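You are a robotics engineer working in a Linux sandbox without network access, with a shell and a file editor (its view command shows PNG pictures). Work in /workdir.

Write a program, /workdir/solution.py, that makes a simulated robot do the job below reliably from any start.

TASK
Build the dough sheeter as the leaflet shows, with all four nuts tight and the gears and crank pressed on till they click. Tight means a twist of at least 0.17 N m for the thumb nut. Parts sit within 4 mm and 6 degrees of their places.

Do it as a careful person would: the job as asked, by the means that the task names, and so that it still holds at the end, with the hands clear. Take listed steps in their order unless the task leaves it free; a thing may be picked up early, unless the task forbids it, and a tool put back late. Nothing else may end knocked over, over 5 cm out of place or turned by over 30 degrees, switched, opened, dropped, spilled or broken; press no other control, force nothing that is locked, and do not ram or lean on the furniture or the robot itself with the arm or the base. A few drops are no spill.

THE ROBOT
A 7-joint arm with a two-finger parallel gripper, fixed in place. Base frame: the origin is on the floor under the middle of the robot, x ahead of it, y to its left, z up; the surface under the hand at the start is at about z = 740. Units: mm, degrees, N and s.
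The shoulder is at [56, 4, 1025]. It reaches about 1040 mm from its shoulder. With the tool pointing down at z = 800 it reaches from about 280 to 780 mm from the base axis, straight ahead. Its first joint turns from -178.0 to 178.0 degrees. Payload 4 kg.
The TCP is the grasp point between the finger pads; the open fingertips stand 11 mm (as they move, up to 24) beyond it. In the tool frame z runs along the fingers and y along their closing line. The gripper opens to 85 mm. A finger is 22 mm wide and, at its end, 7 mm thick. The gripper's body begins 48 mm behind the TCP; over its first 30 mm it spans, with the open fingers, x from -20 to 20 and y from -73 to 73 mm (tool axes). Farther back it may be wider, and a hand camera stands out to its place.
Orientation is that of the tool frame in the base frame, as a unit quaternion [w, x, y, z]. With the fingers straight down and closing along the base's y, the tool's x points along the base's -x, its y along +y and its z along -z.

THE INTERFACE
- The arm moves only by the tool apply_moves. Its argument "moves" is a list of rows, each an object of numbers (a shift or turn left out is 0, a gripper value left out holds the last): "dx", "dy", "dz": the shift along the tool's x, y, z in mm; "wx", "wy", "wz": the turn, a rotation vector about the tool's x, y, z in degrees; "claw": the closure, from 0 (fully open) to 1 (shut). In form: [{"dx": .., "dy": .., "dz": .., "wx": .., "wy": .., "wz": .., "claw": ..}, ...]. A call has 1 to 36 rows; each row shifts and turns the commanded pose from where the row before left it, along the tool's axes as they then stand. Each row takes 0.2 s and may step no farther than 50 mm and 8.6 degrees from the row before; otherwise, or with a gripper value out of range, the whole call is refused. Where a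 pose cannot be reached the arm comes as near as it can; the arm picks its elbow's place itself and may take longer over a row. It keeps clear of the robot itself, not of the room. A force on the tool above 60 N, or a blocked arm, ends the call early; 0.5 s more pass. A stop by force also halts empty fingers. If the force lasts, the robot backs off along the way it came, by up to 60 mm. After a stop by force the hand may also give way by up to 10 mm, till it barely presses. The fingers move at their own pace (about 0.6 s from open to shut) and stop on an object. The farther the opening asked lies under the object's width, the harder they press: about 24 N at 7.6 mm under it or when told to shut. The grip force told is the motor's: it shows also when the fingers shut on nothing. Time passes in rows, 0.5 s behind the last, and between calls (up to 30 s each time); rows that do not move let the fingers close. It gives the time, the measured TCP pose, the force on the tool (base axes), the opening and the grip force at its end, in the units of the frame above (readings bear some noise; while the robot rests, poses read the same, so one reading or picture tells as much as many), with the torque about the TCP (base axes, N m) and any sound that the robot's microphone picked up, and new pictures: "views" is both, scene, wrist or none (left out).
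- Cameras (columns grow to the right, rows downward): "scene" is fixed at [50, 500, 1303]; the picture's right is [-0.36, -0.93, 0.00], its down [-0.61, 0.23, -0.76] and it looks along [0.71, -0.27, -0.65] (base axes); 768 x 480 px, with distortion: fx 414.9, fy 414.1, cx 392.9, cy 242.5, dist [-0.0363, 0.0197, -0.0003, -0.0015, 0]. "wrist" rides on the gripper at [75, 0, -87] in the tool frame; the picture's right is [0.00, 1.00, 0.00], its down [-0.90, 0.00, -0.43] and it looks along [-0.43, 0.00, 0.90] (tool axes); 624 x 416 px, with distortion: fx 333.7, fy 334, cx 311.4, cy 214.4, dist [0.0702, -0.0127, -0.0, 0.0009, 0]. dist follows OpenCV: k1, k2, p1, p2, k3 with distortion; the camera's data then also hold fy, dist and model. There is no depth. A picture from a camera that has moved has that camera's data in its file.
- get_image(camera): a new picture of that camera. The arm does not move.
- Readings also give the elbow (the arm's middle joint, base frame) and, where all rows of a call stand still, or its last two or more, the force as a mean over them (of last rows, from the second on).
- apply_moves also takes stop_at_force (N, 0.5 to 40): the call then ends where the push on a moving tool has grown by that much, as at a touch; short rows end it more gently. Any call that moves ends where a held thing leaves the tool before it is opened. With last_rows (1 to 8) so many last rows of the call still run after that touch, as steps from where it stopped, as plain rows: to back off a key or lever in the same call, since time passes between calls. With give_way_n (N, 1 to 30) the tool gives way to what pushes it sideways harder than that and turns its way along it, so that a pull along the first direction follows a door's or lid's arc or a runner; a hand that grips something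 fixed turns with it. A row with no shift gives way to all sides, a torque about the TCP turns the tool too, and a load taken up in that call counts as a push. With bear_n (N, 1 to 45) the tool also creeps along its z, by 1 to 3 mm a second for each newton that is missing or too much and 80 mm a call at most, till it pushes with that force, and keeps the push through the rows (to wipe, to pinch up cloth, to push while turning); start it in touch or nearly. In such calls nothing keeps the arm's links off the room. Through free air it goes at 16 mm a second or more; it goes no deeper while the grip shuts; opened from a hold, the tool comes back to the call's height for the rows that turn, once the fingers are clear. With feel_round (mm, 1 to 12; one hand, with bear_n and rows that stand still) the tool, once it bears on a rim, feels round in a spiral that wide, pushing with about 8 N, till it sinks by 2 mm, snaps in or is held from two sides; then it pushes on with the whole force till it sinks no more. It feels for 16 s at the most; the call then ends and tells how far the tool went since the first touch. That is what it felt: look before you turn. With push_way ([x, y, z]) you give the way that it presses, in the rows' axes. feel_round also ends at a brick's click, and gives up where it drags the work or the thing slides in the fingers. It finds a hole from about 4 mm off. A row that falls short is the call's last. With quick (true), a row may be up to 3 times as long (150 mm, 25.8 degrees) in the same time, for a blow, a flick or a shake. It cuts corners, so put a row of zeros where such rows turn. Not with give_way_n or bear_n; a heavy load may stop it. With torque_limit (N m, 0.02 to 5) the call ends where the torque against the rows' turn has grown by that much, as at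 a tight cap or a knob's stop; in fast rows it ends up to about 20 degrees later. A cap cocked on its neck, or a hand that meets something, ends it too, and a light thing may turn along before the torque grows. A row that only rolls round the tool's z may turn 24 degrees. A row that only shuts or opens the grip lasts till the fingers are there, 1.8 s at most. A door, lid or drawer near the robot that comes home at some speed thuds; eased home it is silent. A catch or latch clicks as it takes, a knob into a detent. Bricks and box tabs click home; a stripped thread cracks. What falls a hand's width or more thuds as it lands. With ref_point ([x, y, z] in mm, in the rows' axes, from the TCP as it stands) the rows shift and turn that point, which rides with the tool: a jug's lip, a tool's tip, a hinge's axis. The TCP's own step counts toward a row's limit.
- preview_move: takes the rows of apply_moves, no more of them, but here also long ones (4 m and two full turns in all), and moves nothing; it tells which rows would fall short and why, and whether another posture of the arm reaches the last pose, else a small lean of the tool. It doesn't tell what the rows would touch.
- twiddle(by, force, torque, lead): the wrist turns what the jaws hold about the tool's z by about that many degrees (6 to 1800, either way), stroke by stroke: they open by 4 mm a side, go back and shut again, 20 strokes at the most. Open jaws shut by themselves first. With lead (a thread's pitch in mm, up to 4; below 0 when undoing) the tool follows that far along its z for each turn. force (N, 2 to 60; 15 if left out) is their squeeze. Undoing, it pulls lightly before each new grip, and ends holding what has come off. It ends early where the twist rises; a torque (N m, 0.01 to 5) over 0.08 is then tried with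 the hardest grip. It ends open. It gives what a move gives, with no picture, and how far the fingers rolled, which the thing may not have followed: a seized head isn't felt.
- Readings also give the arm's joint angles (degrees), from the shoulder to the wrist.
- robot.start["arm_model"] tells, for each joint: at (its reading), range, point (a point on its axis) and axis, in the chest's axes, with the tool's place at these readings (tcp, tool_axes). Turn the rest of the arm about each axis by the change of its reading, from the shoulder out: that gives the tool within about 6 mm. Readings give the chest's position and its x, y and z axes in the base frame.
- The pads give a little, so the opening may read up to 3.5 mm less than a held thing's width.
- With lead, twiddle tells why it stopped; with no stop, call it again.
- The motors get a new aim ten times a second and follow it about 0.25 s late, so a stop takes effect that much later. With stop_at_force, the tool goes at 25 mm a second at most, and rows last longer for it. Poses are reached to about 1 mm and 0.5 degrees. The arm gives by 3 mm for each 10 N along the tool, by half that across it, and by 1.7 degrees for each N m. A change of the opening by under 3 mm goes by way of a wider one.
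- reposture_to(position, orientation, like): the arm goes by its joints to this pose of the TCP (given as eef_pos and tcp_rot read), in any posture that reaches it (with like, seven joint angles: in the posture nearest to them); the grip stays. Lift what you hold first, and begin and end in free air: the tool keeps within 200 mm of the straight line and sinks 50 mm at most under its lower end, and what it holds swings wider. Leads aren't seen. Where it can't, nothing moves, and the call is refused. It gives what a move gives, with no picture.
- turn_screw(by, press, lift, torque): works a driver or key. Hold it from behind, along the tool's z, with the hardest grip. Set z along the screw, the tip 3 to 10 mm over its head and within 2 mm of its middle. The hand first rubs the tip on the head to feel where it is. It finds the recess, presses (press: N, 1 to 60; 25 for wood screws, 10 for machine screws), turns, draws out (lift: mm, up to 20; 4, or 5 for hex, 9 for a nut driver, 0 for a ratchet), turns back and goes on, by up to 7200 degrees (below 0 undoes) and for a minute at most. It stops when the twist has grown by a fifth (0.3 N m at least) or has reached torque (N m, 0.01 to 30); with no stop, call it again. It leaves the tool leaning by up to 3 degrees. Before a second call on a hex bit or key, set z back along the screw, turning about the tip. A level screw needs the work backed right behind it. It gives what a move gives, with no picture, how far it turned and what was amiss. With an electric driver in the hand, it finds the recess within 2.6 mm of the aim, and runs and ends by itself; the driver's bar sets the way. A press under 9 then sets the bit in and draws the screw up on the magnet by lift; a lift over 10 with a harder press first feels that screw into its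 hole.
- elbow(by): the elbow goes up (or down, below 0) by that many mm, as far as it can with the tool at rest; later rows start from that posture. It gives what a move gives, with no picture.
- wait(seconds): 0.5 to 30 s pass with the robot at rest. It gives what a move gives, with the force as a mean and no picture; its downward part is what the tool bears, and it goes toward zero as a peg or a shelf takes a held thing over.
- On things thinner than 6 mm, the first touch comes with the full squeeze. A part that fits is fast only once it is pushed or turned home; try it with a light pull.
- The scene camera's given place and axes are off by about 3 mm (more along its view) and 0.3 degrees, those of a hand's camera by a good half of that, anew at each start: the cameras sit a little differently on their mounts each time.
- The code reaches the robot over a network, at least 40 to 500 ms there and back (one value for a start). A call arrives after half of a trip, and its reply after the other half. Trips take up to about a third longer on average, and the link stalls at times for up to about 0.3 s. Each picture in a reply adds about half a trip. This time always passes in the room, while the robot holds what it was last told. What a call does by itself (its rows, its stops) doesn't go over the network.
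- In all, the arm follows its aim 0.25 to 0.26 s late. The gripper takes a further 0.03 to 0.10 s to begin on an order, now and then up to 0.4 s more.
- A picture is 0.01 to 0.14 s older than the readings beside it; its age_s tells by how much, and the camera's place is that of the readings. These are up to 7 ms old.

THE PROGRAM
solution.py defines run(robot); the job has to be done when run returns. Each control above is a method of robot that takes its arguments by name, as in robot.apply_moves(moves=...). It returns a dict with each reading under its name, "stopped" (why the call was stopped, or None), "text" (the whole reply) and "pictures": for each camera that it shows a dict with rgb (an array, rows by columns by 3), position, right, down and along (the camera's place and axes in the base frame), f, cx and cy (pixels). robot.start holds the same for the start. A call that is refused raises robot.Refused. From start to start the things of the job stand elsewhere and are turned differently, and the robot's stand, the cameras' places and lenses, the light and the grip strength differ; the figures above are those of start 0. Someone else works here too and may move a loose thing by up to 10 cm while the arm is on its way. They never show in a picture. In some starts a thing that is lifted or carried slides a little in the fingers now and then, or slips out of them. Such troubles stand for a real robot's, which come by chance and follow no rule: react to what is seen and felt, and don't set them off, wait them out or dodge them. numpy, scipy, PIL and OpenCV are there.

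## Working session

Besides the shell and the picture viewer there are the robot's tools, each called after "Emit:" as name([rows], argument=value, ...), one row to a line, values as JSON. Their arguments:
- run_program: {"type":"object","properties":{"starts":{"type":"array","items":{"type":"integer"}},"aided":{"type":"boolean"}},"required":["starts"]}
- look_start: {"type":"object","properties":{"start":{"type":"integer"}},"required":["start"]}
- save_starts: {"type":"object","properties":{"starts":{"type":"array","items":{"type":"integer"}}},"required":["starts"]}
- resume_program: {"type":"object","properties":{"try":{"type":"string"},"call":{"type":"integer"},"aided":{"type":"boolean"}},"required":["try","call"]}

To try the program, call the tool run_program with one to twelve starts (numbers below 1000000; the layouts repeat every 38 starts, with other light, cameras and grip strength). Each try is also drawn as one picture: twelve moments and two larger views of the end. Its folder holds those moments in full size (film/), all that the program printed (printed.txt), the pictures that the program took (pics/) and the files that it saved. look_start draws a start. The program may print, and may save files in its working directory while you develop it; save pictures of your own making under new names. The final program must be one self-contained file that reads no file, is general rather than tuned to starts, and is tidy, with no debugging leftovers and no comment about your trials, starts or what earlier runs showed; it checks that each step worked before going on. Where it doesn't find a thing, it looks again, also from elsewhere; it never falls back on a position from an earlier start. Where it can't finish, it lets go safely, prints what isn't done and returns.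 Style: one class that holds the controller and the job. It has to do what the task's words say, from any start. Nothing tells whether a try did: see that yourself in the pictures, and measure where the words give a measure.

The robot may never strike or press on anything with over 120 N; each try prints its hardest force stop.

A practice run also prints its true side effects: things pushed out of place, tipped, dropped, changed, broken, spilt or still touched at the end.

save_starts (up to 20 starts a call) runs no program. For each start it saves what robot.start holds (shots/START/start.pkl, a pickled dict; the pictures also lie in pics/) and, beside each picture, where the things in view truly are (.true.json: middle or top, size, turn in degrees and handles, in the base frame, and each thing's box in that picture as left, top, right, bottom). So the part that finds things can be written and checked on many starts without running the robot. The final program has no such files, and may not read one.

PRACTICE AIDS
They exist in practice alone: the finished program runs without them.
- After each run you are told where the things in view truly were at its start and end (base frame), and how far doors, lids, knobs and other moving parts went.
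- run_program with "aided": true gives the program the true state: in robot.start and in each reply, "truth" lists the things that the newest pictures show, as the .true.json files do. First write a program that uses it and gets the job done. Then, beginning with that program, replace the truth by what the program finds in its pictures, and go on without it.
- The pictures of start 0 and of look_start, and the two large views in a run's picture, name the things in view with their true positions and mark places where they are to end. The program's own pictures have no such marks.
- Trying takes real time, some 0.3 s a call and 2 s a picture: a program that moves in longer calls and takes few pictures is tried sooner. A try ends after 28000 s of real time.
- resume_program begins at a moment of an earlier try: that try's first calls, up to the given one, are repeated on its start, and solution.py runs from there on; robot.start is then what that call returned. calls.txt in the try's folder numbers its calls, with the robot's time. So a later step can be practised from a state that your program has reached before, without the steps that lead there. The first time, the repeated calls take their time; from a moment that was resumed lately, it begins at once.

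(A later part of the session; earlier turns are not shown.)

```bash
cd /workdir; cat src/c_see.py src/d_arm.py
```

```text
def colours(rgb, wood):
    """Masks of the colours that tell the parts apart, judged against the colour of the table's wood."""
    r, g, b = cv2.split(cv2.GaussianBlur(rgb, (0, 0), 0.8) * np.float32((185, 140, 100) / wood) + 4)
    neutral = (b > 0.72 * r) & (b < 1.2 * r)
    return dict(red=(r > 1.75 * g) & (b > 0.58 * g), blue=b > 1.2 * r, gold=(b < 0.56 * g) & (r < 1.9 * g),
                pale=neutral & (g > 135), grey=neutral & (g < 190), dark=(b > 0.66 * r) & (b < 1.2 * r) & (g < 120),
                wood=(r > 1.15 * g) & (r < 1.6 * g) & (g > 1.2 * b) & (g < 1.75 * b) & (g > 50))


def bearings(view, blur):
    """For each of eight directions, where the picture has an edge across it within `blur` pixels."""
    if blur not in view.edges:
        smooth = cv2.GaussianBlur(view.rgb, (0, 0), 0.8)
        gx, gy = cv2.Sobel(smooth, -1, 1, 0), cv2.Sobel(smooth, -1, 0, 1)
        c, s = (gx * gx - gy * gy).sum(2), (2 * gx * gy).sum(2)
        size = np.hypot(c, s) + 1e-6
        strength = ((np.sqrt(size) - 20) / 70).clip(0, 1) / size
        maps = []
        for a in np.arange(8) * np.pi / 4:
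            m = cv2.dilate(np.float32(((c * np.cos(a) + s * np.sin(a) - 0.6 * size) / 0.3).clip(0, size) * strength),
                           np.ones((2 * blur - 1,) * 2))
            maps.append(np.uint8(255 * cv2.GaussianBlur(m, (0, 0), 0.5 * blur)))
        view.edges[blur] = np.array(maps)
    return view.edges[blur]


def inside(view, uv, margin=5):
    return ((uv > margin) & (uv < np.array(view.rgb.shape[1::-1]) - 1 - margin)).all(-1)


def unhidden(view, points, others):
    """Which points lie in the picture with none of the other (shape, pose) pairs before them."""
    eye = view.pose[:3, 3]
    q = put(inv(view.pose), points)
    seen = inside(view, project(view, q)) & (q[:, 2] > 20)
    rays = points - eye
    for shape, T in others:
        middle = put(T, shape.middle) - eye
        t = (rays @ middle / (rays * rays).sum(1)).clip(0, 1)
        near = seen & (np.linalg.norm(rays * t[:, None] - middle, axis=1) < shape.radius)
        if near.any():
            seen[near] = ~shadowed(shape, put(inv(T), points[near]), put(inv(T), eye))
    return seen


def edges_of(view, pieces, others):
    """Points and directions, in the room, of what the picture shows of the edges of (shape, pose) pairs."""
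    points, ways = [], []
    for i, (shape, T) in enumerate(pieces):
        p, w = outline(shape, put(inv(T), view.pose[:3, 3]))
        p = put(T, p)
        seen = unhidden(view, p, view.hand + others + pieces[:i] + pieces[i + 1:])
        points.append(p[seen])
        ways.append(w[seen] @ T[:3, :3].T)
    return np.vstack(points), np.vstack(ways)


def measure(view, points, ways, reach):
    """Per edge point: pixels to the picture's edge, a weight, and how the pixel moves across the edge with the point."""
    C = inv(view.pose)
    uv = project(view, put(C, points))
    rates = np.stack([project(view, put(C, points + 0.1 * e)) - uv for e in np.eye(3)], -1) * 10
    along = (rates @ ways[:, :, None])[:, :, 0]
    length = np.linalg.norm(along, axis=1) + 1e-9
    normal = along[:, ::-1] * (1, -1) / length[:, None]
    offset, contrast = trace(view, uv, normal, reach)
    return offset, (contrast / 25).clip(0, 1) ** 2, (normal[:, :, None] * rates).sum(1), length / np.linalg.norm(rates[:, 0], axis=1)


def solve(J, offset, weight, reach, sigma, x):
    """Robust step for parameters that stand at x and are believed to lie within sigma of zero."""
    step, prior = np.zeros(len(x)), 1 / np.square(sigma)
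    for _ in range(5):
        w = weight / (1 + ((offset - J @ step) / (0.25 * reach)) ** 2)
        step = np.linalg.solve(J.T @ (J * w[:, None]) + np.diag(prior), J.T @ (w * offset) - prior * x)
    return step


def fit(views, pieces, others, pivot, sigma, reaches=(6, 4, 3, 2, 2), focus=np.inf):
    """Moves (shape, pose) pairs as one onto the pictures' edges, by up to about sigma along and about the pivot's axes.

    Edges count less beyond `focus` from the pivot. Gives the motion, the share of the edges that were found, and how much edge was in sight.
    """
    x, motion, R = np.zeros(6), np.eye(4), pivot[:3, :3]
    for i, reach in enumerate(reaches):
        if i % 3 == 0:
            since = inv(motion)
            sights = [(v, *edges_of(v, [(s, motion @ T) for s, T in pieces], others)) for v in views]
            sights = [s for s in sights if len(s[1])]
            if not sights:
                return motion, 0.0, 0
        M, rows = motion @ since, []
        for view, points, ways in sights:
            points = put(M, points)
            offset, found, rate, length = measure(view, points, ways @ M[:3, :3].T, reach)
            arm = points - put(motion, pivot[:3, 3])
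            length = length / (1 + (np.linalg.norm(arm, axis=1) / focus) ** 4)
            rows.append(np.c_[offset, found, length, rate @ R, np.radians(cross(arm, rate)) @ R])
        rows = np.vstack(rows)
        offset, found, length, J = rows[:, 0], rows[:, 1], rows[:, 2], rows[:, 3:]
        step = solve(J, offset, found * length, reach, sigma, x)
        x += step
        motion = pivot @ pose(x[:3], x[3:]) @ inv(pivot)
    return motion, found * np.exp(-((offset - J @ step) / 1.1) ** 2) @ length / (length.sum() + 6), length.sum()


def scan(views, shape, poses, shifts, blur):
    """The best of all given poses, each tried at all given shifts, by the directions of the pictures' edges."""
    score, count = np.zeros((2, len(poses), len(shifts)))
    for view in views:
        maps, C = bearings(view, blur), inv(view.pose)
        for i, T in enumerate(poses):
            points, ways = outline(shape, put(inv(T), view.pose[:3, 3]), 1 + len(shape.points) // 170)
            q = put(C @ T, points)
            uv = project(view, q + np.r_[np.zeros((1, 3)), C[:3, :3].T][:, None])
            along = project(view, q + ways @ (C @ T)[:3, :3].T) - uv[0]
            k = np.round(np.arctan2(-along[:, 0], along[:, 1]) * 8 / np.pi).astype(int) % 8
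            uv = np.float32(uv[0] + np.tensordot(shifts, uv[1:] - uv[0], 1))
            w = cv2.remap(view.open.view(np.uint8), uv, None, cv2.INTER_NEAREST) * np.linalg.norm(along, axis=1)
            uv[..., 1] += k * maps.shape[1]
            score[i] += (cv2.remap(maps.reshape(-1, maps.shape[2]), uv, None, cv2.INTER_NEAREST) * w).sum(1) / 255
            count[i] += w.sum(1)
    score /= count + 0.15 * count.max() + 1e-6
    i, j = np.unravel_index(score.argmax(), score.shape)
    return pose(shifts[j]) @ poses[i], score[i, j]


def share(views, colour, points, others):
    """Share of the sights of these points that show the colour."""
    hits = []
    for view in views:
        u, v = project(view, put(inv(view.pose), points[unhidden(view, points, view.hand + others)])).round().astype(int).T
        hits.append(view.colours[colour][v, u])
    hits = np.concatenate(hits)
    return (hits.sum() + 0.25) / (len(hits) + 0.5)


def likeness(views, kind, T, others):
    """How well the pictures' colours agree with a thing of this kind at this pose, from 0 to 1."""
    return min(1, share(views, kind.colour, put(T, kind.shape.bulk), others) / 0.5)


def marked(views, kind, T, others):
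    """How well the pictures agree with the marks that tell a thing from its like."""
    return np.prod([1 - 0.4 * abs(share(views, 'wood', put(T, [(x + d, 0, 0) for d in (-3, 0, 3)]), others) - bare) for x, bare in kind.marks])


def grid(half, step):
    r = np.arange(-round(half / step), round(half / step) + 1) * step
    return np.array([(a, b, 0) for a in r for b in r], float)


REJECTED = [] #DEV
LYING = (8, 8, 0.01, 0.01, 0.01, 10)
FLOOR = np.stack(np.meshgrid(np.arange(-200, 1150, 4.0), np.arange(-900, 1000, 4.0), [TABLE], indexing='ij'), -1)[:, :, 0]


def from_above(views, colour, height):
    """Map over FLOOR of the share of the pictures that show this colour at this height over the table."""
    hits, seen = np.zeros((2, *FLOOR.shape[:2]), np.float32)
    for view in views:
        q = put(inv(view.pose), FLOOR[::4, ::4] + height * Z)
        uv = np.float32(np.where(q[..., 2:] > 20, project(view, q), -999))
        uv = cv2.warpAffine(uv, np.float32([[4, 0, 0], [0, 4, 0]]), FLOOR.shape[1::-1], borderMode=cv2.BORDER_REPLICATE)
        hits += sample(np.float32(view.colours[colour] & view.open), uv)
        seen += sample(np.float32(view.open), uv)
    return hits / (seen + 0.2)


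def peaks(cover, bulk, yaws, most):
    """Poses on the table at which the footprint of these points best matches a patch of a map over FLOOR."""
    left, top, width, height = cv2.boundingRect(np.uint8(cover > 0.2))
    if not width:
        return []
    window = np.s_[max(top - 8, 0):top + height + 8, max(left - 8, 0):left + width + 8]
    bins = np.arange(-0.5, 0.6 + 2 * (half := int(np.abs(bulk[:, :2]).max() * 1.3 / 4) + 8)) * 4 - 4 * half
    scores = []
    for yaw in yaws:
        foot = np.float32(np.histogram2d(*put(at(yaw=yaw), bulk)[:, :2].T, bins)[0] / len(bulk))
        scores.append(cv2.filter2D(cover[window], -1, cv2.GaussianBlur(foot, (0, 0), 0.7) - 0.7 * cv2.GaussianBlur(foot, (0, 0), 4)))
    best = np.max(scores, axis=0)
    i, j = np.nonzero((best > 0.1) & (best >= cv2.dilate(best, np.ones((9, 9)))))
    return [at(*FLOOR[window][i[k], j[k]], yaws[np.argmax([s[i[k], j[k]] for s in scores])]) for k in np.argsort(-best[i, j])[:most]]


def table_top(views):
    """Map over FLOOR of the wooden table."""
    wood = cv2.morphologyEx(np.uint8(from_above(views, 'wood', 0) > 0.5), cv2.MORPH_OPEN, np.ones((3, 3)))
    rims = cv2.findContours(wood, cv2.RETR_EXTERNAL, cv2.CHAIN_APPROX_SIMPLE)[0]
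    return cv2.fillConvexPoly(np.zeros_like(wood), cv2.convexHull(max(rims, key=cv2.contourArea)), 1)


def leaflet_pose(views, table):
    """The leaflet's foot is a pale strip of known length with the table before it and at both its ends."""
    pale, wood = from_above(views, 'pale', 3) * table, from_above(views, 'wood', 0)
    offsets, best = np.pad(np.mgrid[-240:241:4, -240:241:4].transpose(1, 2, 0), ((0, 0), (0, 0), (0, 1))), (0, None)
    for yaw in range(-180, 1, 3):
        x, y, _ = np.moveaxis(put(at(yaw=-yaw), offsets), -1, 0)
        strips = ((pale, (abs(x) < 206) & (y > 0) & (y < 14)), (wood, (abs(x) < 206) & (y < 0) & (y > -14)),
                  (wood, (abs(abs(x) - 224) < 10) & (abs(y - 5) < 10)))
        score = np.prod([cv2.filter2D(m, -1, np.float32(strip / strip.sum())) for m, strip in strips], axis=0)
        if score.max() > best[0]:
            best = score.max(), at(*FLOOR.reshape(-1, 3)[score.argmax()], yaw)
    return best[1] if best[0] > 0.15 else None


def guesses(views, kind, rest, spot, yaws, others):
    """Poses, each with its merit, that a thing could have if it rests in this way near the spot, turned by one of the yaws."""
    shape = kind.shape
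    middle = pose(put(rest, shape.bulk).mean(0) * (1, 1, 0))
    sight = [unhidden(v, put(spot @ rest, shape.bulk[:40]), v.hand + others).mean() / apart(v.pose, spot)[0] for v in views]
    views = [views[i] for i in np.argsort(sight)[::-1][:3] if sight[i] > 0]
    step = float(np.clip(shape.radius / 14, 2.5, 5))
    for group in yaws if views else ():
        blur = int(np.clip(round(step * 220 / apart(views[0].pose, spot)[0]) + 1, 2, 6))
        T, score = scan(views, shape, [spot @ middle @ at(yaw=yaw) @ inv(middle) @ rest for yaw in group], grid(4 * step, step), blur)
        if score > 0.25:
            motion, found, _ = fit(views, [(shape, T)], others, pose(T[:3, 3]), LYING)
            yield found * likeness(views, kind, motion @ T, others) * marked(views, kind, motion @ T, others), motion @ T


def vacant(table, things):
    """The map of the table less the ground that (shape, pose) pairs stand on."""
    table = table.copy()
    for shape, T in things:
        cv2.fillConvexPoly(table, cv2.convexHull(np.int32(((put(T, shape.skin) - FLOOR[0, 0])[:, 1::-1] / 4).round())), 0)
    return table


def discover(views, table, names, known, tumbled=False, least=0.3):
    """Poses of things of the named kinds on the table, apart from the known (shape, pose) pairs; the surest first."""
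    found, free = [], vacant(table, known)
    for name in sorted(set(names)):
        kind = KINDS[name]
        for rest in kind.rests if tumbled else kind.rests[:1]:
            bulk, spin = put(rest, kind.shape.bulk), kind.spin if abs(rest[2, 2]) > 0.9 else 360
            if kind.shape.radius > 37:
                yaws = [np.arange(-16, 17, 4) + turn for turn in range(0, spin, 180)]
            else:
                yaws = [np.arange(0, max(spin, 1), 9)]
            cover = from_above(views, kind.colour, np.percentile(bulk[:, 2], 75)) * free
            for spot in peaks(cover, bulk, np.arange(0, max(spin, 1), 12), 2 * names.count(name) + 6):
                found += [(merit, name, T) for merit, T in guesses(views, kind, rest, spot, yaws, known)]
    names, taken = list(names), []
    for merit, name, T in sorted(found, key=lambda f: -f[0]):
        shape = KINDS[name].shape
        clash = any((depth(other, put(inv(U) @ T, shape.bulk)) < 0).mean() > 0.08
                    for other, U in known + [(KINDS[n].shape, U) for n, U, _ in taken])
        if merit > least and name in names and not clash:
            names.remove(name)
            taken.append((name, T, merit))
        else: REJECTED.append((name, T, merit, clash)) #DEV
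    return taken


def like_wood(pixels, wood):
    r, g, b = ((pixels + 1) / wood).T
    return (abs(r / g - 1) < 0.07) & (abs(b / g - 1) < 0.1) & (g > 0.4)


def wood_colour(rgb):
    """Colour of the table, which is the strongest brown in a picture of it."""
    pixels = np.float32(rgb[::4, ::4]).reshape(-1, 3) + 1
    r, g, b = pixels.T
    brown = pixels[(r > 1.1 * g) & (r < 1.7 * g) & (g > 1.1 * b) & (g < 1.8 * b) & (g > 40)]
    wood = np.median(brown[np.argsort(brown[:, 2] / brown[:, 0])[:len(brown) // 2]], axis=0)
    for _ in range(2):
        wood = np.median(pixels[like_wood(pixels, wood)], axis=0)
    return wood


def make_view(picture, tool, width, wood):
    """A picture of the hand's camera with what is needed to measure in it; wood is the table's colour."""
    rgb, given = np.float32(picture['rgb']), np.eye(4)
    given[:3] = np.column_stack([picture[key] for key in ('right', 'down', 'along', 'position')])
    given[:3, :3] = Rotation.from_matrix(given[:3, :3]).as_matrix()
    view = Item(rgb=rgb, given=given, pose=given, dist=picture['dist'], edges={}, tool=tool, hand=[(fingers(round(width)), tool)],
                K=np.array([[picture['f'], 0, picture['cx']], [0, picture['fy'], picture['cy']], [0, 0, 1]]))
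    covered = np.zeros(rgb.shape[:2], np.uint8)
    for corners in view.hand[0][0].corners:
        cv2.fillConvexPoly(covered, cv2.convexHull(np.int32(project(view, put(inv(given) @ tool, corners)))), 1)
    view.open = cv2.dilate(covered, np.ones((9, 9))) == 0
    pixels = rgb[::4, ::4][view.open[::4, ::4]]
    wooden = pixels[like_wood(pixels, wood)]
    view.colours = colours(rgb, wood * (np.median(wooden[:, 1]) / wood[1] if len(wooden) > 500 else 1))
    return view


def calibrate(views, things):
    """The camera's true pose in its given frame, from pictures of several (shape, pose) pairs that lie on the table."""
    x, sigma = np.zeros(6 + 3 * len(things)), np.r_[2.5, 2.5, 2.5, 0.25, 0.25, 0.25, np.full(3 * len(things), 8)]
    for reach in (5, 3, 2, 2):
        moved = [(shape, pose((*d[:2], 0)) @ T @ at(yaw=d[2])) for (shape, T), d in zip(things, x[6:].reshape(-1, 3))]
        rows = []
        for view in views:
            view.pose = view.given @ pose(x[:3], x[3:6])
            for i, (shape, T) in enumerate(moved):
                if not inside(view, project(view, put(inv(view.pose) @ T, shape.bulk))).any():
                    continue
                points, ways = edges_of(view, [(shape, T)], moved[:i] + moved[i + 1:])
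                if len(points):
                    offset, found, rate, length = measure(view, points, ways, reach)
                    J, R = np.zeros((len(points), len(x))), view.pose[:3, :3]
                    J[:, :6] = -np.c_[rate @ R, np.radians(cross(points - view.pose[:3, 3], rate)) @ R]
                    J[:, 6 + 3 * i:9 + 3 * i] = np.c_[rate[:, :2], np.radians(cross(points - T[:3, 3], rate)[:, 2])]
                    rows.append(np.c_[offset, found * length, J])
        rows = np.vstack(rows)
        x += solve(rows[:, 2:], rows[:, 0], rows[:, 1], reach, sigma, x)
    return pose(x[:3], x[3:6])


DOWN = pose(turn=180 * X)
UPPER_ARM, FOREARM, HAND = 420.7, 314.3, 309.5
STIFFNESS = np.array([1.7, 1.7, 3.3])


def piece(thing):
    return KINDS[thing.name].shape, thing.pose


class Sheeter:
    """Controller of the arm, and the job that it does."""

    def __init__(self, robot):
        self.robot, self.reply = robot, robot.start
        self.aim = self.tool()
        axes = np.array(robot.start['arm_model']['point'])
        self.shoulder = np.array(robot.start['chest position']) + (*axes[0, :2], axes[1, 2])
        picture = robot.start['pictures']['wrist']
        self.wood = wood_colour(picture['rgb'])
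        self.camera = inv(self.aim) @ make_view(picture, self.aim, 85, self.wood).given
        self.correction, self.clicks = np.eye(4), 0
        self.table = self.base = self.held = self.grasp = self.last_seen = None
        self.things, self.steps = [], leaflet_steps()

    # Readings

    def tool(self):
        T = pose(self.reply['eef_pos'])
        T[:3, :3] = Rotation.from_quat(np.roll(self.reply['tcp_rot'], -1)).as_matrix()
        return T

    def width(self):
        return self.reply['gripper_width']

    def view(self):
        """A new picture of the hand's camera."""
        picture = self.robot.get_image(camera='wrist')['pictures']['wrist']
        view = make_view(picture, self.tool(), self.width(), self.wood)
        view.pose = view.given @ self.correction
        return view

    # The arm's reach

    def polar(self, T):
        """A pose as the wrist's azimuth, radius and height, the tool's lean, and its twist from camera outermost."""
        x, y, z = T[:3, 3] - HAND * T[:3, 2] - self.shoulder
        azimuth = np.degrees(np.arctan2(y, x))
        local = at(yaw=-azimuth) @ T @ DOWN
        axis = cross(Z, local[:3, 2])
        lean = axis * np.degrees(np.arccos(min(local[2, 2], 1))) / max(np.linalg.norm(axis), 1e-9)
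        return np.array([azimuth, np.hypot(x, y), z, *lean[:2], yaw_of(pose(turn=-lean) @ local)])

    def unpolar(self, values):
        azimuth, radius, z, lean_x, lean_y, twist = values
        return at(*self.shoulder, azimuth) @ pose((radius, 0, z), (lean_x, lean_y, 0)) @ at(yaw=twist) @ DOWN @ at(z=HAND)

    def posture(self, T):
        """Joint angles for a pose with the elbow on top."""
        azimuth, radius, z = self.polar(T)[:3]
        span = np.hypot(radius, z)
        bend = np.arccos(np.clip((span ** 2 - UPPER_ARM ** 2 - FOREARM ** 2) / (2 * UPPER_ARM * FOREARM), -1, 1))
        rise = np.arctan2(radius, z) - np.arctan2(FOREARM * np.sin(bend), UPPER_ARM + FOREARM * np.cos(bend))
        R = inv(at(yaw=azimuth) @ pose(turn=np.degrees(rise + bend) * Y)) @ T @ at(yaw=180)
        return np.degrees([np.radians(azimuth), rise, 0, bend, -np.arctan2(R[1, 2], R[0, 2]), np.arccos(R[2, 2].clip(-1, 1)),
                           -np.arctan2(R[2, 1], -R[2, 0])])

    def strain(self, T):
        """How hard a pose is for the arm; infinite where it is out of reach."""
        q = self.posture(T)
        near = np.linalg.norm(T[:2, 3] - self.shoulder[:2]) < 195
        if near or not 19 < q[3] < 141 or not 7 < q[5] < 113 or abs(q[4]) > 110:
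            return np.inf
        return max(0, 35 - q[3]) / 10 + max(0, q[3] - 132) / 4 + max(0, 22 - q[5]) / 4 + abs(q[6]) / 200 + max(0, abs(q[6]) - 150) / 4

    def reachable(self, T):
        """The pose, drawn in or pushed out as far as the arm needs."""
        values = self.polar(T)
        values[1] = np.clip(values[1], max(200, np.sqrt(max(275 ** 2 - values[2] ** 2, 0))), np.sqrt(max(720 ** 2 - values[2] ** 2, 1)))
        return self.unpolar(values)

    # Room to move

    def pieces(self, *without):
        """The things on the table as (shape, pose) pairs."""
        return [piece(t) for t in self.things if all(t is not other for other in (self.held, *without))]

    def loose(self):
        return [t for t in self.things if KINDS[t.name].grips and not t.seated and t is not self.held]

    def built(self):
        return [t for t in self.things if t.seated]

    def load(self):
        return [(KINDS[self.held.name].shape, self.grasp.grip)] if self.held else []

    def clear(self, poses, width, margin, things, load=(), floor=1.5):
        """Whether the hand, with a load given in the tool's frame, stays off the table and the things at all these poses."""
        hand = [(fingers(round(width)), np.eye(4)), (WRIST, np.eye(4)), *load]
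        for T in poses:
            movers = [(shape, T @ U) for shape, U in hand]
            if min((shape.skin @ U[2, :3]).min() + U[2, 3] for shape, U in movers) < TABLE + floor or clearance(movers, things, margin) < margin:
                return False
        return True

    def open_above(self, T, width, things, load=()):
        """Whether the hand can come down to a pose from high above."""
        return self.clear([self.reachable(at(z=rise) @ T) for rise in (0, 25, 55, 95, 150)], width, 4, things, load)

    # Moving

    def send(self, poses, width=None, **options):
        """Moves through poses a row apart; tells why it was stopped, if it was."""
        rows = []
        for T in poses:
            shift = inv(self.aim) @ T
            rows.append(dict(zip(('dx', 'dy', 'dz', 'wx', 'wy', 'wz'), map(float, (*shift[:3, 3], *turn_of(shift))))))
            self.aim = T
        if width is not None:
            rows[0]['claw'] = float(np.interp(width, (0, 17.2, 25.5, 34.2, 42, 60, 85), (1, 0.8, 0.7, 0.6, 0.5, 0.3, 0)))
        for start in range(0, len(rows), 36):
            self.reply = self.robot.apply_moves(moves=rows[start:start + 36], **options)
            self.clicks += 'snap' in self.reply['text'] or 'click' in self.reply['text']
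            if self.reply['stopped']:
                break
        distance, angle = apart(self.aim, self.tool())
        LOG.move(self, len(rows), width, options) #DEV
        if self.reply['stopped'] or 'bear_n' in options or distance > 2.5 or angle > 0.8:
            self.aim = self.tool()
        if self.held and self.width() < self.grasp.width - min(6, 0.6 * self.grasp.width):
            self.lose()
        return self.reply['stopped']

    @staticmethod
    def spaced(path, pace):
        """Poses a row apart along a path, which maps 0..1 to poses, with a soft start and end."""
        shares = np.linspace(0, 1, 17)
        poses = [path(s) for s in shares]
        length = np.r_[0, np.cumsum([max(d / pace, a / min(8, pace), 1e-6) for d, a in map(apart, poses, poses[1:])])]
        for count in range(1, 999):
            edge = np.minimum(np.arange(count), np.arange(count)[::-1])
            speed = np.minimum(1, (5 + 13 * edge) / pace)
            if speed.sum() >= length[-1]:
                return [path(s) for s in np.interp(np.cumsum(speed) / speed.sum() * length[-1], length, shares)]

    def glide(self, goal, pace=40, **options):
        start = self.aim
        return self.send(self.spaced(lambda s: between(start, goal, s), pace), **options)

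    def settle(self, goal, within=0.6):
        """Takes out what the arm's play and give leave of the way to a pose."""
        for _ in range(3):
            distance, angle = apart(goal, self.tool())
            if distance < within and angle < 0.6:
                return
            self.aim = between(self.aim, self.tool(), 0.7)
            self.glide(goal, 10)

    def push(self, way, distance, pace, force):
        """Moves along a way till it has gone so far or meets the force; tells whether it met it."""
        return bool(self.glide(pose(way * distance) @ self.aim, pace, stop_at_force=force))

    def relax(self):
        """Gives way till nothing pushes on the tool."""
        force = np.array(self.reply['force']) @ self.aim[:3, :3]
        if np.linalg.norm(force) > 3:
            self.send([self.aim @ pose(force / STIFFNESS)])
            self.aim = self.tool()

    def set_width(self, width):
        self.send([self.aim], width)

    def hover(self, T):
        return self.reachable(T @ at(z=-95))

    def back_off(self):
        """Draws the hand straight back from a thing and opens it."""
        start, middle, end = self.aim, self.aim @ at(z=-35), self.hover(self.aim)
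        self.send(self.spaced(lambda s: between(start, middle, s), 15) + self.spaced(lambda s: between(middle, end, s), 30))
        self.set_width(85)

    def routes(self, goal):
        """Ever higher paths, in three legs, that lead up, round the arm's axis and down to the goal."""
        here = self.aim
        for rise, dip in product((0, 30, 60, 100, 140, 190, 250, 320), (0, 120)):
            height = max(here[2, 3], goal[2, 3]) + rise
            up, over = (self.reachable(at(z=height - T[2, 3]) @ T) for T in (here, goal))
            a, b = self.polar(up), self.polar(over)
            a[5] += 360 * round((self.reply['joint angles'][6] - a[5]) / 360)
            b[5] += 360 * round((self.posture(over)[6] - b[5]) / 360)
            if abs(b[5]) > 172 and a[5] * b[5] < 0:
                b[5] -= 360 * np.sign(b[5])
            paths = [lambda s: between(here, up, s),
                     lambda s: self.reachable(self.unpolar(a + s * (b - a) - (0, dip * np.sin(np.pi * s), 0, 0, 0, 0))),
                     lambda s: between(over, goal, s)]
            yield [self.spaced(path, 42) if apart(path(0), path(1)) > (0.01, 0) or path is paths[1] else [] for path in paths]

    def route(self, goal, width):
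        """The lowest path to the goal that keeps off the things, and whether the first leg has to be felt out."""
        things, load, tight = self.pieces(), self.load(), None
        for up, across, down in self.routes(goal):
            floor = 130 if apart(across[0], across[-1])[0] > 80 else 15
            if self.clear(across, width, 14, things, load, floor) and self.clear(down, width, 1, things, load):
                if self.clear(up[1:], self.width(), 1, things, load):
                    return [], up + across + down
                tight = tight or (up, across + down)
        if not tight:
            raise RuntimeError('there is no free way')
        return tight

    def travel(self, goal):
        """Goes to a pose in free air, with the hand open if it is empty, and comes to rest there."""
        width = None if self.held else 85
        for _ in range(3):
            if abs(self.reply['joint angles'][2]) > 50:
                self.reply = self.robot.elbow(by=300)
                LOG('elbow', self.reply['joint angles'], self.reply['elbow']) #DEV
            tight, free = self.route(goal, width or self.width())
            if tight and self.send(tight, stop_at_force=15):
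                raise RuntimeError('the hand is caught')
            self.send(free + [goal], width)
            distance, angle = apart(goal, self.tool())
            if distance < 8 and angle < 2:
                return
            self.unwind()
        raise RuntimeError('the arm does not get there')

    def unwind(self):
        """Brings the elbow back on top, high over the table."""
        self.glide(self.reachable(at(z=max(0, 1080 - self.aim[2, 3])) @ self.aim))
        values = self.polar(self.aim)
        values[1:] = 450, 380, 0, 0, np.clip(values[5], -90, 90)
        self.reposture(self.unpolar(values))

    def reposture(self, goal):
        turn = np.roll(Rotation.from_matrix(goal[:3, :3]).as_quat(), 1)
        self.reply = self.robot.reposture_to(position=goal[:3, 3].tolist(), orientation=turn.tolist(), like=self.posture(goal).tolist())
        self.aim = self.tool()
        LOG('reposture', self.reply['joint angles']) #DEV
```

```bash
cd /workdir; cat src/e_look.py src/z_dev.py; cat make.py dev.py tmp/st.py tmp/vs.py
```

```text
    # Finding things

    def viewpoint(self, point, distance, twist, lean=0):
        """Pose of the tool from which the camera sees a point in the middle of its picture."""
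        offset = point[:2] - self.shoulder[:2]
        T = at(yaw=np.degrees(np.arctan2(offset[1], offset[0]))) @ pose(turn=-lean * Y) @ at(yaw=twist) @ DOWN
        return self.reachable(pose(point - put(T @ self.camera, distance * Z)) @ T)

    def can_look(self, T):
        return self.strain(T) < np.inf and self.clear([T], 85, 15, self.pieces(), floor=60) and self.open_above(T, 85, self.pieces())

    def best_view(self, thing, view):
        """A new picture from the side that shows the most of a thing; `view` is any picture of the hand's camera."""
        def in_sight(T):
            sight = Item(**{**vars(view), 'pose': T @ self.camera, 'hand': [(fingers(85), T)]})
            return len(edges_of(sight, [piece(thing)], self.pieces(thing))[0])
        poses = [self.viewpoint(thing.pose[:3, 3], distance, twist) for distance in (230, 290) for twist in range(-150, 151, 30)]
        poses = [T for T in poses if self.can_look(T)]
        if poses:
            self.travel(max(poses, key=lambda T: in_sight(T) * (1 - apart(T, self.aim)[1] / 900)))
        return self.view()

    def views_of(self, point, distance, twists):
        """Pictures of a point from those of several sides that the hand can get to."""
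        views, radius = [], np.linalg.norm(point[:2] - self.shoulder[:2])
        for twist in sorted(twists, reverse=self.polar(self.aim)[5] > 0):
            for extra in (0, 60, 120):
                T = self.viewpoint(point, distance + extra, twist, np.clip((radius - 540) / 9, 0, 40))
                if self.can_look(T):
                    self.travel(T)
                    views.append(self.view())
                    break
        return views

    def views_of_base(self):
        return self.views_of(put(self.base.pose, (0, -15, 70)), 330, (-120, 0, 120))

    def sweep(self, radius, height, lean, azimuths):
        """Pictures from an arc round the arm, high over everything."""
        views = []
        for azimuth in azimuths:
            eye = at(*self.shoulder[:2], height, azimuth) @ pose((radius, 0, 0), -lean * Y) @ DOWN
            T = self.reachable(eye @ inv(self.camera))
            if self.table is None and not views:
                self.reposture(T)
            self.travel(T)
            views.append(self.view())
        return views

    def missing(self):
        """Names of the parts that are neither on the table, as far as known, nor in the hand or the sheeter."""
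        names = [s.name for s in self.steps]
        for thing in self.things:
            if thing.name in names:
                names.remove(thing.name)
        return names

    def add(self, views, names, table, tumbled=False):
        found = discover(views, table, names, self.pieces(*(t for t in self.things if t.name == 'rack')), tumbled)
        self.things += [Item(name=name, pose=T, seated=False) for name, T, _ in found]
        LOG('found', *(f'{n}:{T[:3, 3].round()}:{T[2, :3].round()}:{m:.2f}' for n, T, m in found)) #DEV
        return bool(found)

    def add_missing(self, views, table, tumbled=False):
        """Looks for the missing parts in the pictures; the large ones first, as they hide the small ones."""
        for low, high in ((70, 999), (0, 50), (50, 70)):
            names = [n for n in self.missing() if (low <= KINDS[n].shape.radius < high) and n != 'crank' or n == 'crank' and low == 50]
            self.add(views, names, table, tumbled)

    def survey(self):
        """Finds the table, the leaflet, the base and all parts, and the camera's true place on the hand."""
        views = self.sweep(550, 1170, 0, range(-64, 100, 14))
        self.table = table_top(views)
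        leaflet = leaflet_pose(views, self.table)
        if leaflet is not None:
            leaflet = fit(views, [(KINDS['leaflet'].shape, leaflet)], [], leaflet, LYING, (8, 6, 4, 3))[0] @ leaflet
            self.things.append(Item(name='leaflet', pose=leaflet, seated=False))
            x, y, _ = np.moveaxis(put(inv(leaflet), FLOOR), -1, 0)
            self.table[(abs(x) < 220) & (y > -4)] = 0
        if not self.add(views, ['base'], self.table):
            views += self.sweep(480, 1130, 15, range(85, -60, -14))
            if not self.add(views, ['base'], self.table):
                raise RuntimeError('the base is not in sight')
        self.base = self.things[-1]
        self.base.seated, self.last_seen = True, self.base.pose[:3, 3]
        views += self.views_of_base()
        self.correction = calibrate(views, [piece(self.base)])
        self.find_base(views)
        self.add(views, [n for n in self.missing() if 'roller' in n], self.table)
        rollers = [t.pose[:3, 3] for t in self.things if 'roller' in t.name]
        if rollers:
            views += self.views_of(np.mean(rollers, axis=0), 300, (0,))
            self.things = [t for t in self.things if 'roller' not in t.name]
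        self.add_missing(views, self.table)
        if self.missing():
            views += self.sweep(560, 1100, 22, range(85, -60, -18))
            self.add_missing(views, self.table)
        rollers = [t.pose for t in self.things if 'roller' in t.name]
        if len(rollers) == 2:
            self.things.append(Item(name='rack', pose=at(*(rollers[0] + rollers[1])[:2, 3] / 2, TABLE, yaw_of(rollers[0])), seated=False))
        self.correction = calibrate(views, [piece(t) for t in (self.base, *self.loose())])
        self.find_base(views)
        LOG('correction', self.correction[:3, 3], turn_of(self.correction), 'missing', self.missing()) #DEV

    def surroundings(self, *without):
        """All that can hide the given things, the part in the hand included."""
        return self.pieces(*without) + [(shape, self.tool() @ T) for shape, T in self.load()]

    def move_base(self, motion):
        for thing in self.built():
            thing.pose = motion @ thing.pose

    def find_base(self, views):
        """Follows the base, and what is built on it, to where the pictures show it; tells whether they do."""
        best = 0.25, None
        for reaches in ((5, 3, 2, 2, 2), (14, 10, 7, 5, 3, 2, 2)):
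            motion, found, seen = fit(views, [piece(t) for t in self.built()], self.surroundings(*self.built()), self.base.pose, LYING, reaches)
            LOG('base', (motion @ self.base.pose - self.base.pose)[:2, 3], f'{yaw_of(motion):.2f} found {found:.2f} of {seen:.0f}') #DEV
            if found > best[0] + 0.07:
                best = found, motion
            if found > 0.45:
                break
        if best[1] is not None:
            self.move_base(best[1])
        return best[1] is not None

    def regain_base(self):
        """Finds the base from several sides, also if it has been moved far."""
        views = self.views_of_base()
        if not self.find_base(views):
            for _, T, _ in discover(views, self.table, ['base'], self.pieces(*self.built()), least=0.15):
                self.move_base(T @ inv(self.base.pose))
            if not self.find_base(views):
                raise RuntimeError('the base is not in sight')

    def find_again(self, part, views):
        """Whether the pictures show a loose part where it is believed to be; its pose is refined if so."""
        kind, others = KINDS[part.name], self.surroundings(part)
        motion, found, seen = fit(views, [piece(part)], others, pose(part.pose[:3, 3]), LYING)
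        merit = found * likeness(views, kind, motion @ part.pose, others)
        LOG('again', part.name, (motion @ part.pose - part.pose)[:2, 3], f'{yaw_of(motion):.2f} found {found:.2f} {merit:.2f} of {seen:.0f}') #DEV
        if merit > 0.38:
            part.pose = motion @ part.pose
        return merit > 0.38

    def forget(self, part):
        self.things = [t for t in self.things if t is not part]
        self.last_seen = part.pose[:3, 3]

    def lose(self):
        """Takes note that the part has left the hand."""
        self.held.pose = self.tool() @ self.grasp.grip
        self.forget(self.held)
        name, self.held = self.held.name, None
        raise RuntimeError(f'the {name} slipped out')

    def search(self):
        """Looks for the missing parts round the place where one was last seen, then all over the table."""
        point = np.r_[self.last_seen[:2], TABLE]
        views = self.views_of(point, 360, (-70, 70))
        self.pick_out(views, self.table * (np.linalg.norm(FLOOR - point, axis=2) < 220))
        for sweep in ((550, 1170, 0, range(-64, 100, 14)), (560, 1100, 22, range(85, -60, -18))):
            if self.missing():
                views += self.sweep(*sweep)
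                self.pick_out(views, self.table.copy())

    def pick_out(self, views, table):
        """Finds missing parts, however they lie, on a part of the table, and makes sure of each from close by."""
        for _ in range(2):
            count = len(self.things)
            self.add_missing(views, table, True)
            for thing in self.things[count:]:
                close = self.views_of(thing.pose[:3, 3], 230, (-60, 60))
                distance = np.linalg.norm(FLOOR[..., :2] - thing.pose[:2, 3], axis=2)
                if close:
                    self.forget(thing)
                    self.add(close, [thing.name], table * (distance < KINDS[thing.name].shape.radius + 30), True)
                table[distance < 20] = 0


import pickle, time, traceback, base64, zlib
from PIL import Image
np.set_printoptions(suppress=True, precision=2, linewidth=200)
class Log:
    def __init__(s): s.f=None;s.calls=0;s.n=0;s.t0=time.time();s.me=None;s.said=[];s.i=-1
    def __call__(s,*a):
        if s.f is None: s.f=open('log.txt','w')
        print(f"[{s.calls} {s.me.reply['time'] if s.me else 0:.0f}s {time.time()-s.t0:.0f}r]",*[x.replace('\n',' | ') if isinstance(x,str) else x for x in a],file=s.f,flush=True)
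        if a[0]=='TROUBLE': s.said.append(f'{s.i}:{str(a[1])[-60:]}'.replace('the ',''))
    def move(s,me,n,width,o):
        r=me.reply;e=me.tool();known=('time','eef_pos','tcp_rot','force','mean force','moment','gripper_width','finger_force','joint angles','elbow','joints allow','chest')
        extra=' | '.join(l for l in r['text'].split('\n') if not l.startswith(known))
        extra=extra.replace('the force on the tool changed by as much as was asked','FORCE').replace("the commanded pose now lies on the row's line, as far along as the tool got",'')
        o=' '.join(f'{k[:4]}={v}' for k,v in o.items() if k!='push_way')
        s('   mv',n,'' if width is None else f'w{width:.0f}',o or '',e[:3,3].round(1),'e',(e-me.aim)[:3,3].round(1),f'{apart(e,me.aim)[1]:.1f}','F',r['force'],'M',r['moment'],'w',r['gripper_width'],'q',[round(r['joint angles'][i]) for i in(2,3,4,5,6)],extra)
    def picture(s,tag,v,pieces,others):
        im=cv2.resize(np.uint8(v.rgb),None,fx=1.5,fy=1.5,interpolation=cv2.INTER_CUBIC)
        P,_=edges_of(v,list(pieces),list(others))
        for p in (project(v,put(inv(v.pose),P))+.5)*1.5-.5: cv2.circle(im,(int(p[0]*16),int(p[1]*16)),12,(0,255,0),-1,cv2.LINE_AA,4)
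        Image.fromarray(im).save(f'v{s.calls:03d}_{s.i:02d}_{tag}.jpg',quality=88)
    def dump(s,me,tag):
        pickle.dump((s.calls,{k:v for k,v in vars(me).items() if k not in('robot','steps','table','reply')},{k:v for k,v in me.reply.items() if k!='pictures'}),open(f'd{s.calls:03d}_{s.i:02d}_{tag}.pkl','wb'))
    def final(s,me):
        s.i=20;s('STEP 20 end')
        for v in me.views_of(put(me.base.pose,(60,-20,80)),300,(-120,0,120)): s.picture('end',v,[piece(t) for t in me.built()],[])
    def save(s,me,st):
        s.i=i=[k for k,t in enumerate(me.steps) if t is st][0]
        if me.steps[i].part: return
        s('STEP',i,me.steps[i].name)
        pickle.dump((s.calls,{k:v for k,v in vars(me).items() if k not in('robot','reply','steps')},[t.part for t in me.steps]),open(f'state{i:02d}.pkl','wb'))
        if i>=STOP: raise SystemExit
    def resume(s,me):
        if not STATE: return False
        s.calls,d,parts=pickle.loads(zlib.decompress(base64.b64decode(STATE)));vars(me).update(d)
        for t,p in zip(me.steps,parts): t.part=p
        return True
LOG=Log()
class Counted:
    def __init__(s,r): s.r=r;s.start=r.start;s.Refused=r.Refused
    def __getattr__(s,k):
        f=getattr(s.r,k)
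        def g(**kw):
            o=f(**kw);LOG.calls+=1
            return o
        return g
def run(robot):
    if STATE and 'wrist' not in (robot.start.get('pictures') or {}) or STATE and 'arm_model' not in robot.start:
        me=Sheeter.__new__(Sheeter);me.robot=Counted(robot);me.reply=robot.start;me.steps=leaflet_steps()
    else: me=Sheeter(Counted(robot))
    LOG.me=me
    try:
        if 'experiment' in globals(): LOG.resume(me);experiment(me)
        else: me.run()
    except SystemExit: pass
    except Exception: LOG(traceback.format_exc());print(traceback.format_exc()[-250:])
    print('step',LOG.i,'real',round(time.time()-LOG.t0),'; '.join(LOG.said)[-300:])
"""make.py [final] [stop=N] [resume=runs/X:step] [exp=file]"""
import sys,glob,pickle,base64,zlib,re
a=dict(x.split('=') if '=' in x else (x,1) for x in sys.argv[1:])
fs=[f for f in sorted(glob.glob('/workdir/src/*.py')) if 'z_dev' not in f];s=''.join(open(f).read() for f in fs)
if 'final' in a:
    s=re.sub(r'( +)if not LOG.resume\(self\): #DEV\n +',r'\1',s)
    s=''.join(l for l in s.splitlines(True) if '#DEV' not in l)
else:
    st=''
    if 'resume' in a:
        d,i=a['resume'].split(':');raw=open(f'{d}/state{int(i):02d}.pkl','rb').read();st=base64.b64encode(zlib.compress(raw)).decode();print('call',pickle.loads(raw)[0])
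    s+=f"\nSTOP={a.get('stop',99)}\nSTATE={st!r}\nSKIP={a.get('skip','').replace('_',' ').split(',')!r}\n"+open('/workdir/src/z_dev.py').read()
    if 'exp' in a: s+=open(a['exp']).read()
compile(s,'solution.py','exec');open(a.get('out','/workdir/solution.py'),'w').write(s)
import numpy as np, cv2, json, pickle, glob, time, sys, os
from PIL import Image
np.set_printoptions(suppress=True,precision=2,linewidth=170)
for _f in sorted(glob.glob('/workdir/src/[0abc]_*.py')): exec(compile(open(_f).read(),_f,'exec'))
def loadpic(f):
    c=json.load(open(f[:-3]+'json'));c['rgb']=np.array(Image.open(f).convert('RGB'));return c
def sheet(ims,cols,path='/workdir/tmp/a.png'):
    ims=list(ims)
    while len(ims)%cols: ims.append(np.zeros_like(ims[0]))
    Image.fromarray(np.vstack([np.hstack(ims[i:i+cols]) for i in range(0,len(ims),cols)])).save(path)
def runviews(d,sel=slice(None),width=85):
    fs=sorted(glob.glob(f'{d}/pics/*wrist.png'));c0=loadpic(fs[0]);wood=wood_colour(c0['rgb']);v0=make_view(c0,np.eye(4),85,wood)
    st=pickle.load(open(f"/workdir/shots/{int(d.split('start')[-1])}/start.pkl",'rb'));T0=np.eye(4);T0[:3,:3]=Rotation.from_quat(np.roll(st['tcp_rot'],-1)).as_matrix();T0[:3,3]=st['eef_pos']
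    M=inv(v0.given)@T0;out=[]
    for f in fs[sel]:
        c=loadpic(f);g=make_view(c,np.eye(4),85,wood).given;out.append(make_view(c,g@M,width,wood))
    return out
def draw(v,pieces,others=(),scale=1,col=(0,255,0),im=None):
    if im is None: im=cv2.resize(np.uint8(v.rgb),None,fx=scale,fy=scale,interpolation=cv2.INTER_CUBIC)
    if pieces:
        P,_=edges_of(v,list(pieces),list(others))
        for p in (project(v,put(inv(v.pose),P))+.5)*scale-.5: cv2.circle(im,(int(p[0]*16),int(p[1]*16)),10,col,-1,cv2.LINE_AA,4)
    return im
def yaw_of(T): return np.degrees(np.arctan2(T[1,0],T[0,0]))
def closeup(v,pieces,others=(),size=360,half=None,col=(0,255,0),centre=None):
    sh,T=pieces[0];q=put(inv(v.pose)@T,sh.middle) if centre is None else put(inv(v.pose),centre);m=project(v,q);s=size/(2*(half or sh.radius*1.25)*v.K[0,0]/q[2])
    M=np.array([[s,0,size/2-s*m[0]],[0,s,size/2-s*m[1]]]);im=cv2.warpAffine(np.uint8(v.rgb),M,(size,size),flags=cv2.INTER_CUBIC)
    P,_=edges_of(v,list(pieces),list(others))
    for p in project(v,put(inv(v.pose),P))*s+M[:,2]: cv2.circle(im,(int(p[0]*16),int(p[1]*16)),14,col,-1,cv2.LINE_AA,4)
    return im
def state(d,i):
    c,v,parts=pickle.load(open(f'{d}/state{i:02d}.pkl','rb'));return Item(**v)
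def callview(d,call,st,width=85):
    n=sum(1 for l in open(f'{d}/calls.txt') if 'get_image' in l and int(l.split()[0])<=call)
    f=sorted(glob.glob(f'{d}/pics/*wrist.png'));c=loadpic(f[len(f)-sum('get_image' in l for l in open(f'{d}/calls.txt'))+n-1])
    g=make_view(c,np.eye(4),85,st.wood).given;v=make_view(c,g@inv(st.camera),width,st.wood);v.pose=v.given@st.correction;return v
import subprocess;subprocess.run('python3 make.py out=tmp/sol.py',shell=True)
exec(open('/workdir/dev.py').read());exec(compile(open('tmp/sol.py').read(),'tmp/sol.py','exec'))
def load(d,i):
    s=int(d.split('start')[-1])%38;st=pickle.load(open(f'shots/{s}/start.pkl','rb'));me=Sheeter(Item(start=st))
    c,v,parts=pickle.load(open(f'{d}/state{i:02d}.pkl','rb'));vars(me).update(v)
    for t,p in zip(me.steps,parts): t.part=p
    return me
import sys,numpy as np,cv2
from PIL import Image
fs=sys.argv[1:];ims=[np.array(Image.open(f).convert('RGB')) for f in fs]
cols=2 if len(ims)<=4 else 3
w=900 if cols==2 else 640
ims=[cv2.putText(cv2.resize(i,(w,w*2//3),interpolation=cv2.INTER_AREA),f.split('start')[-1],(5,18),0,.6,(255,255,0),2) for i,f in zip(ims,fs)]
while len(ims)%cols: ims.append(ims[0]*0)
Image.fromarray(np.vstack([np.hstack(ims[i:i+cols]) for i in range(0,len(ims),cols)])).save('/workdir/tmp/a.png')
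```

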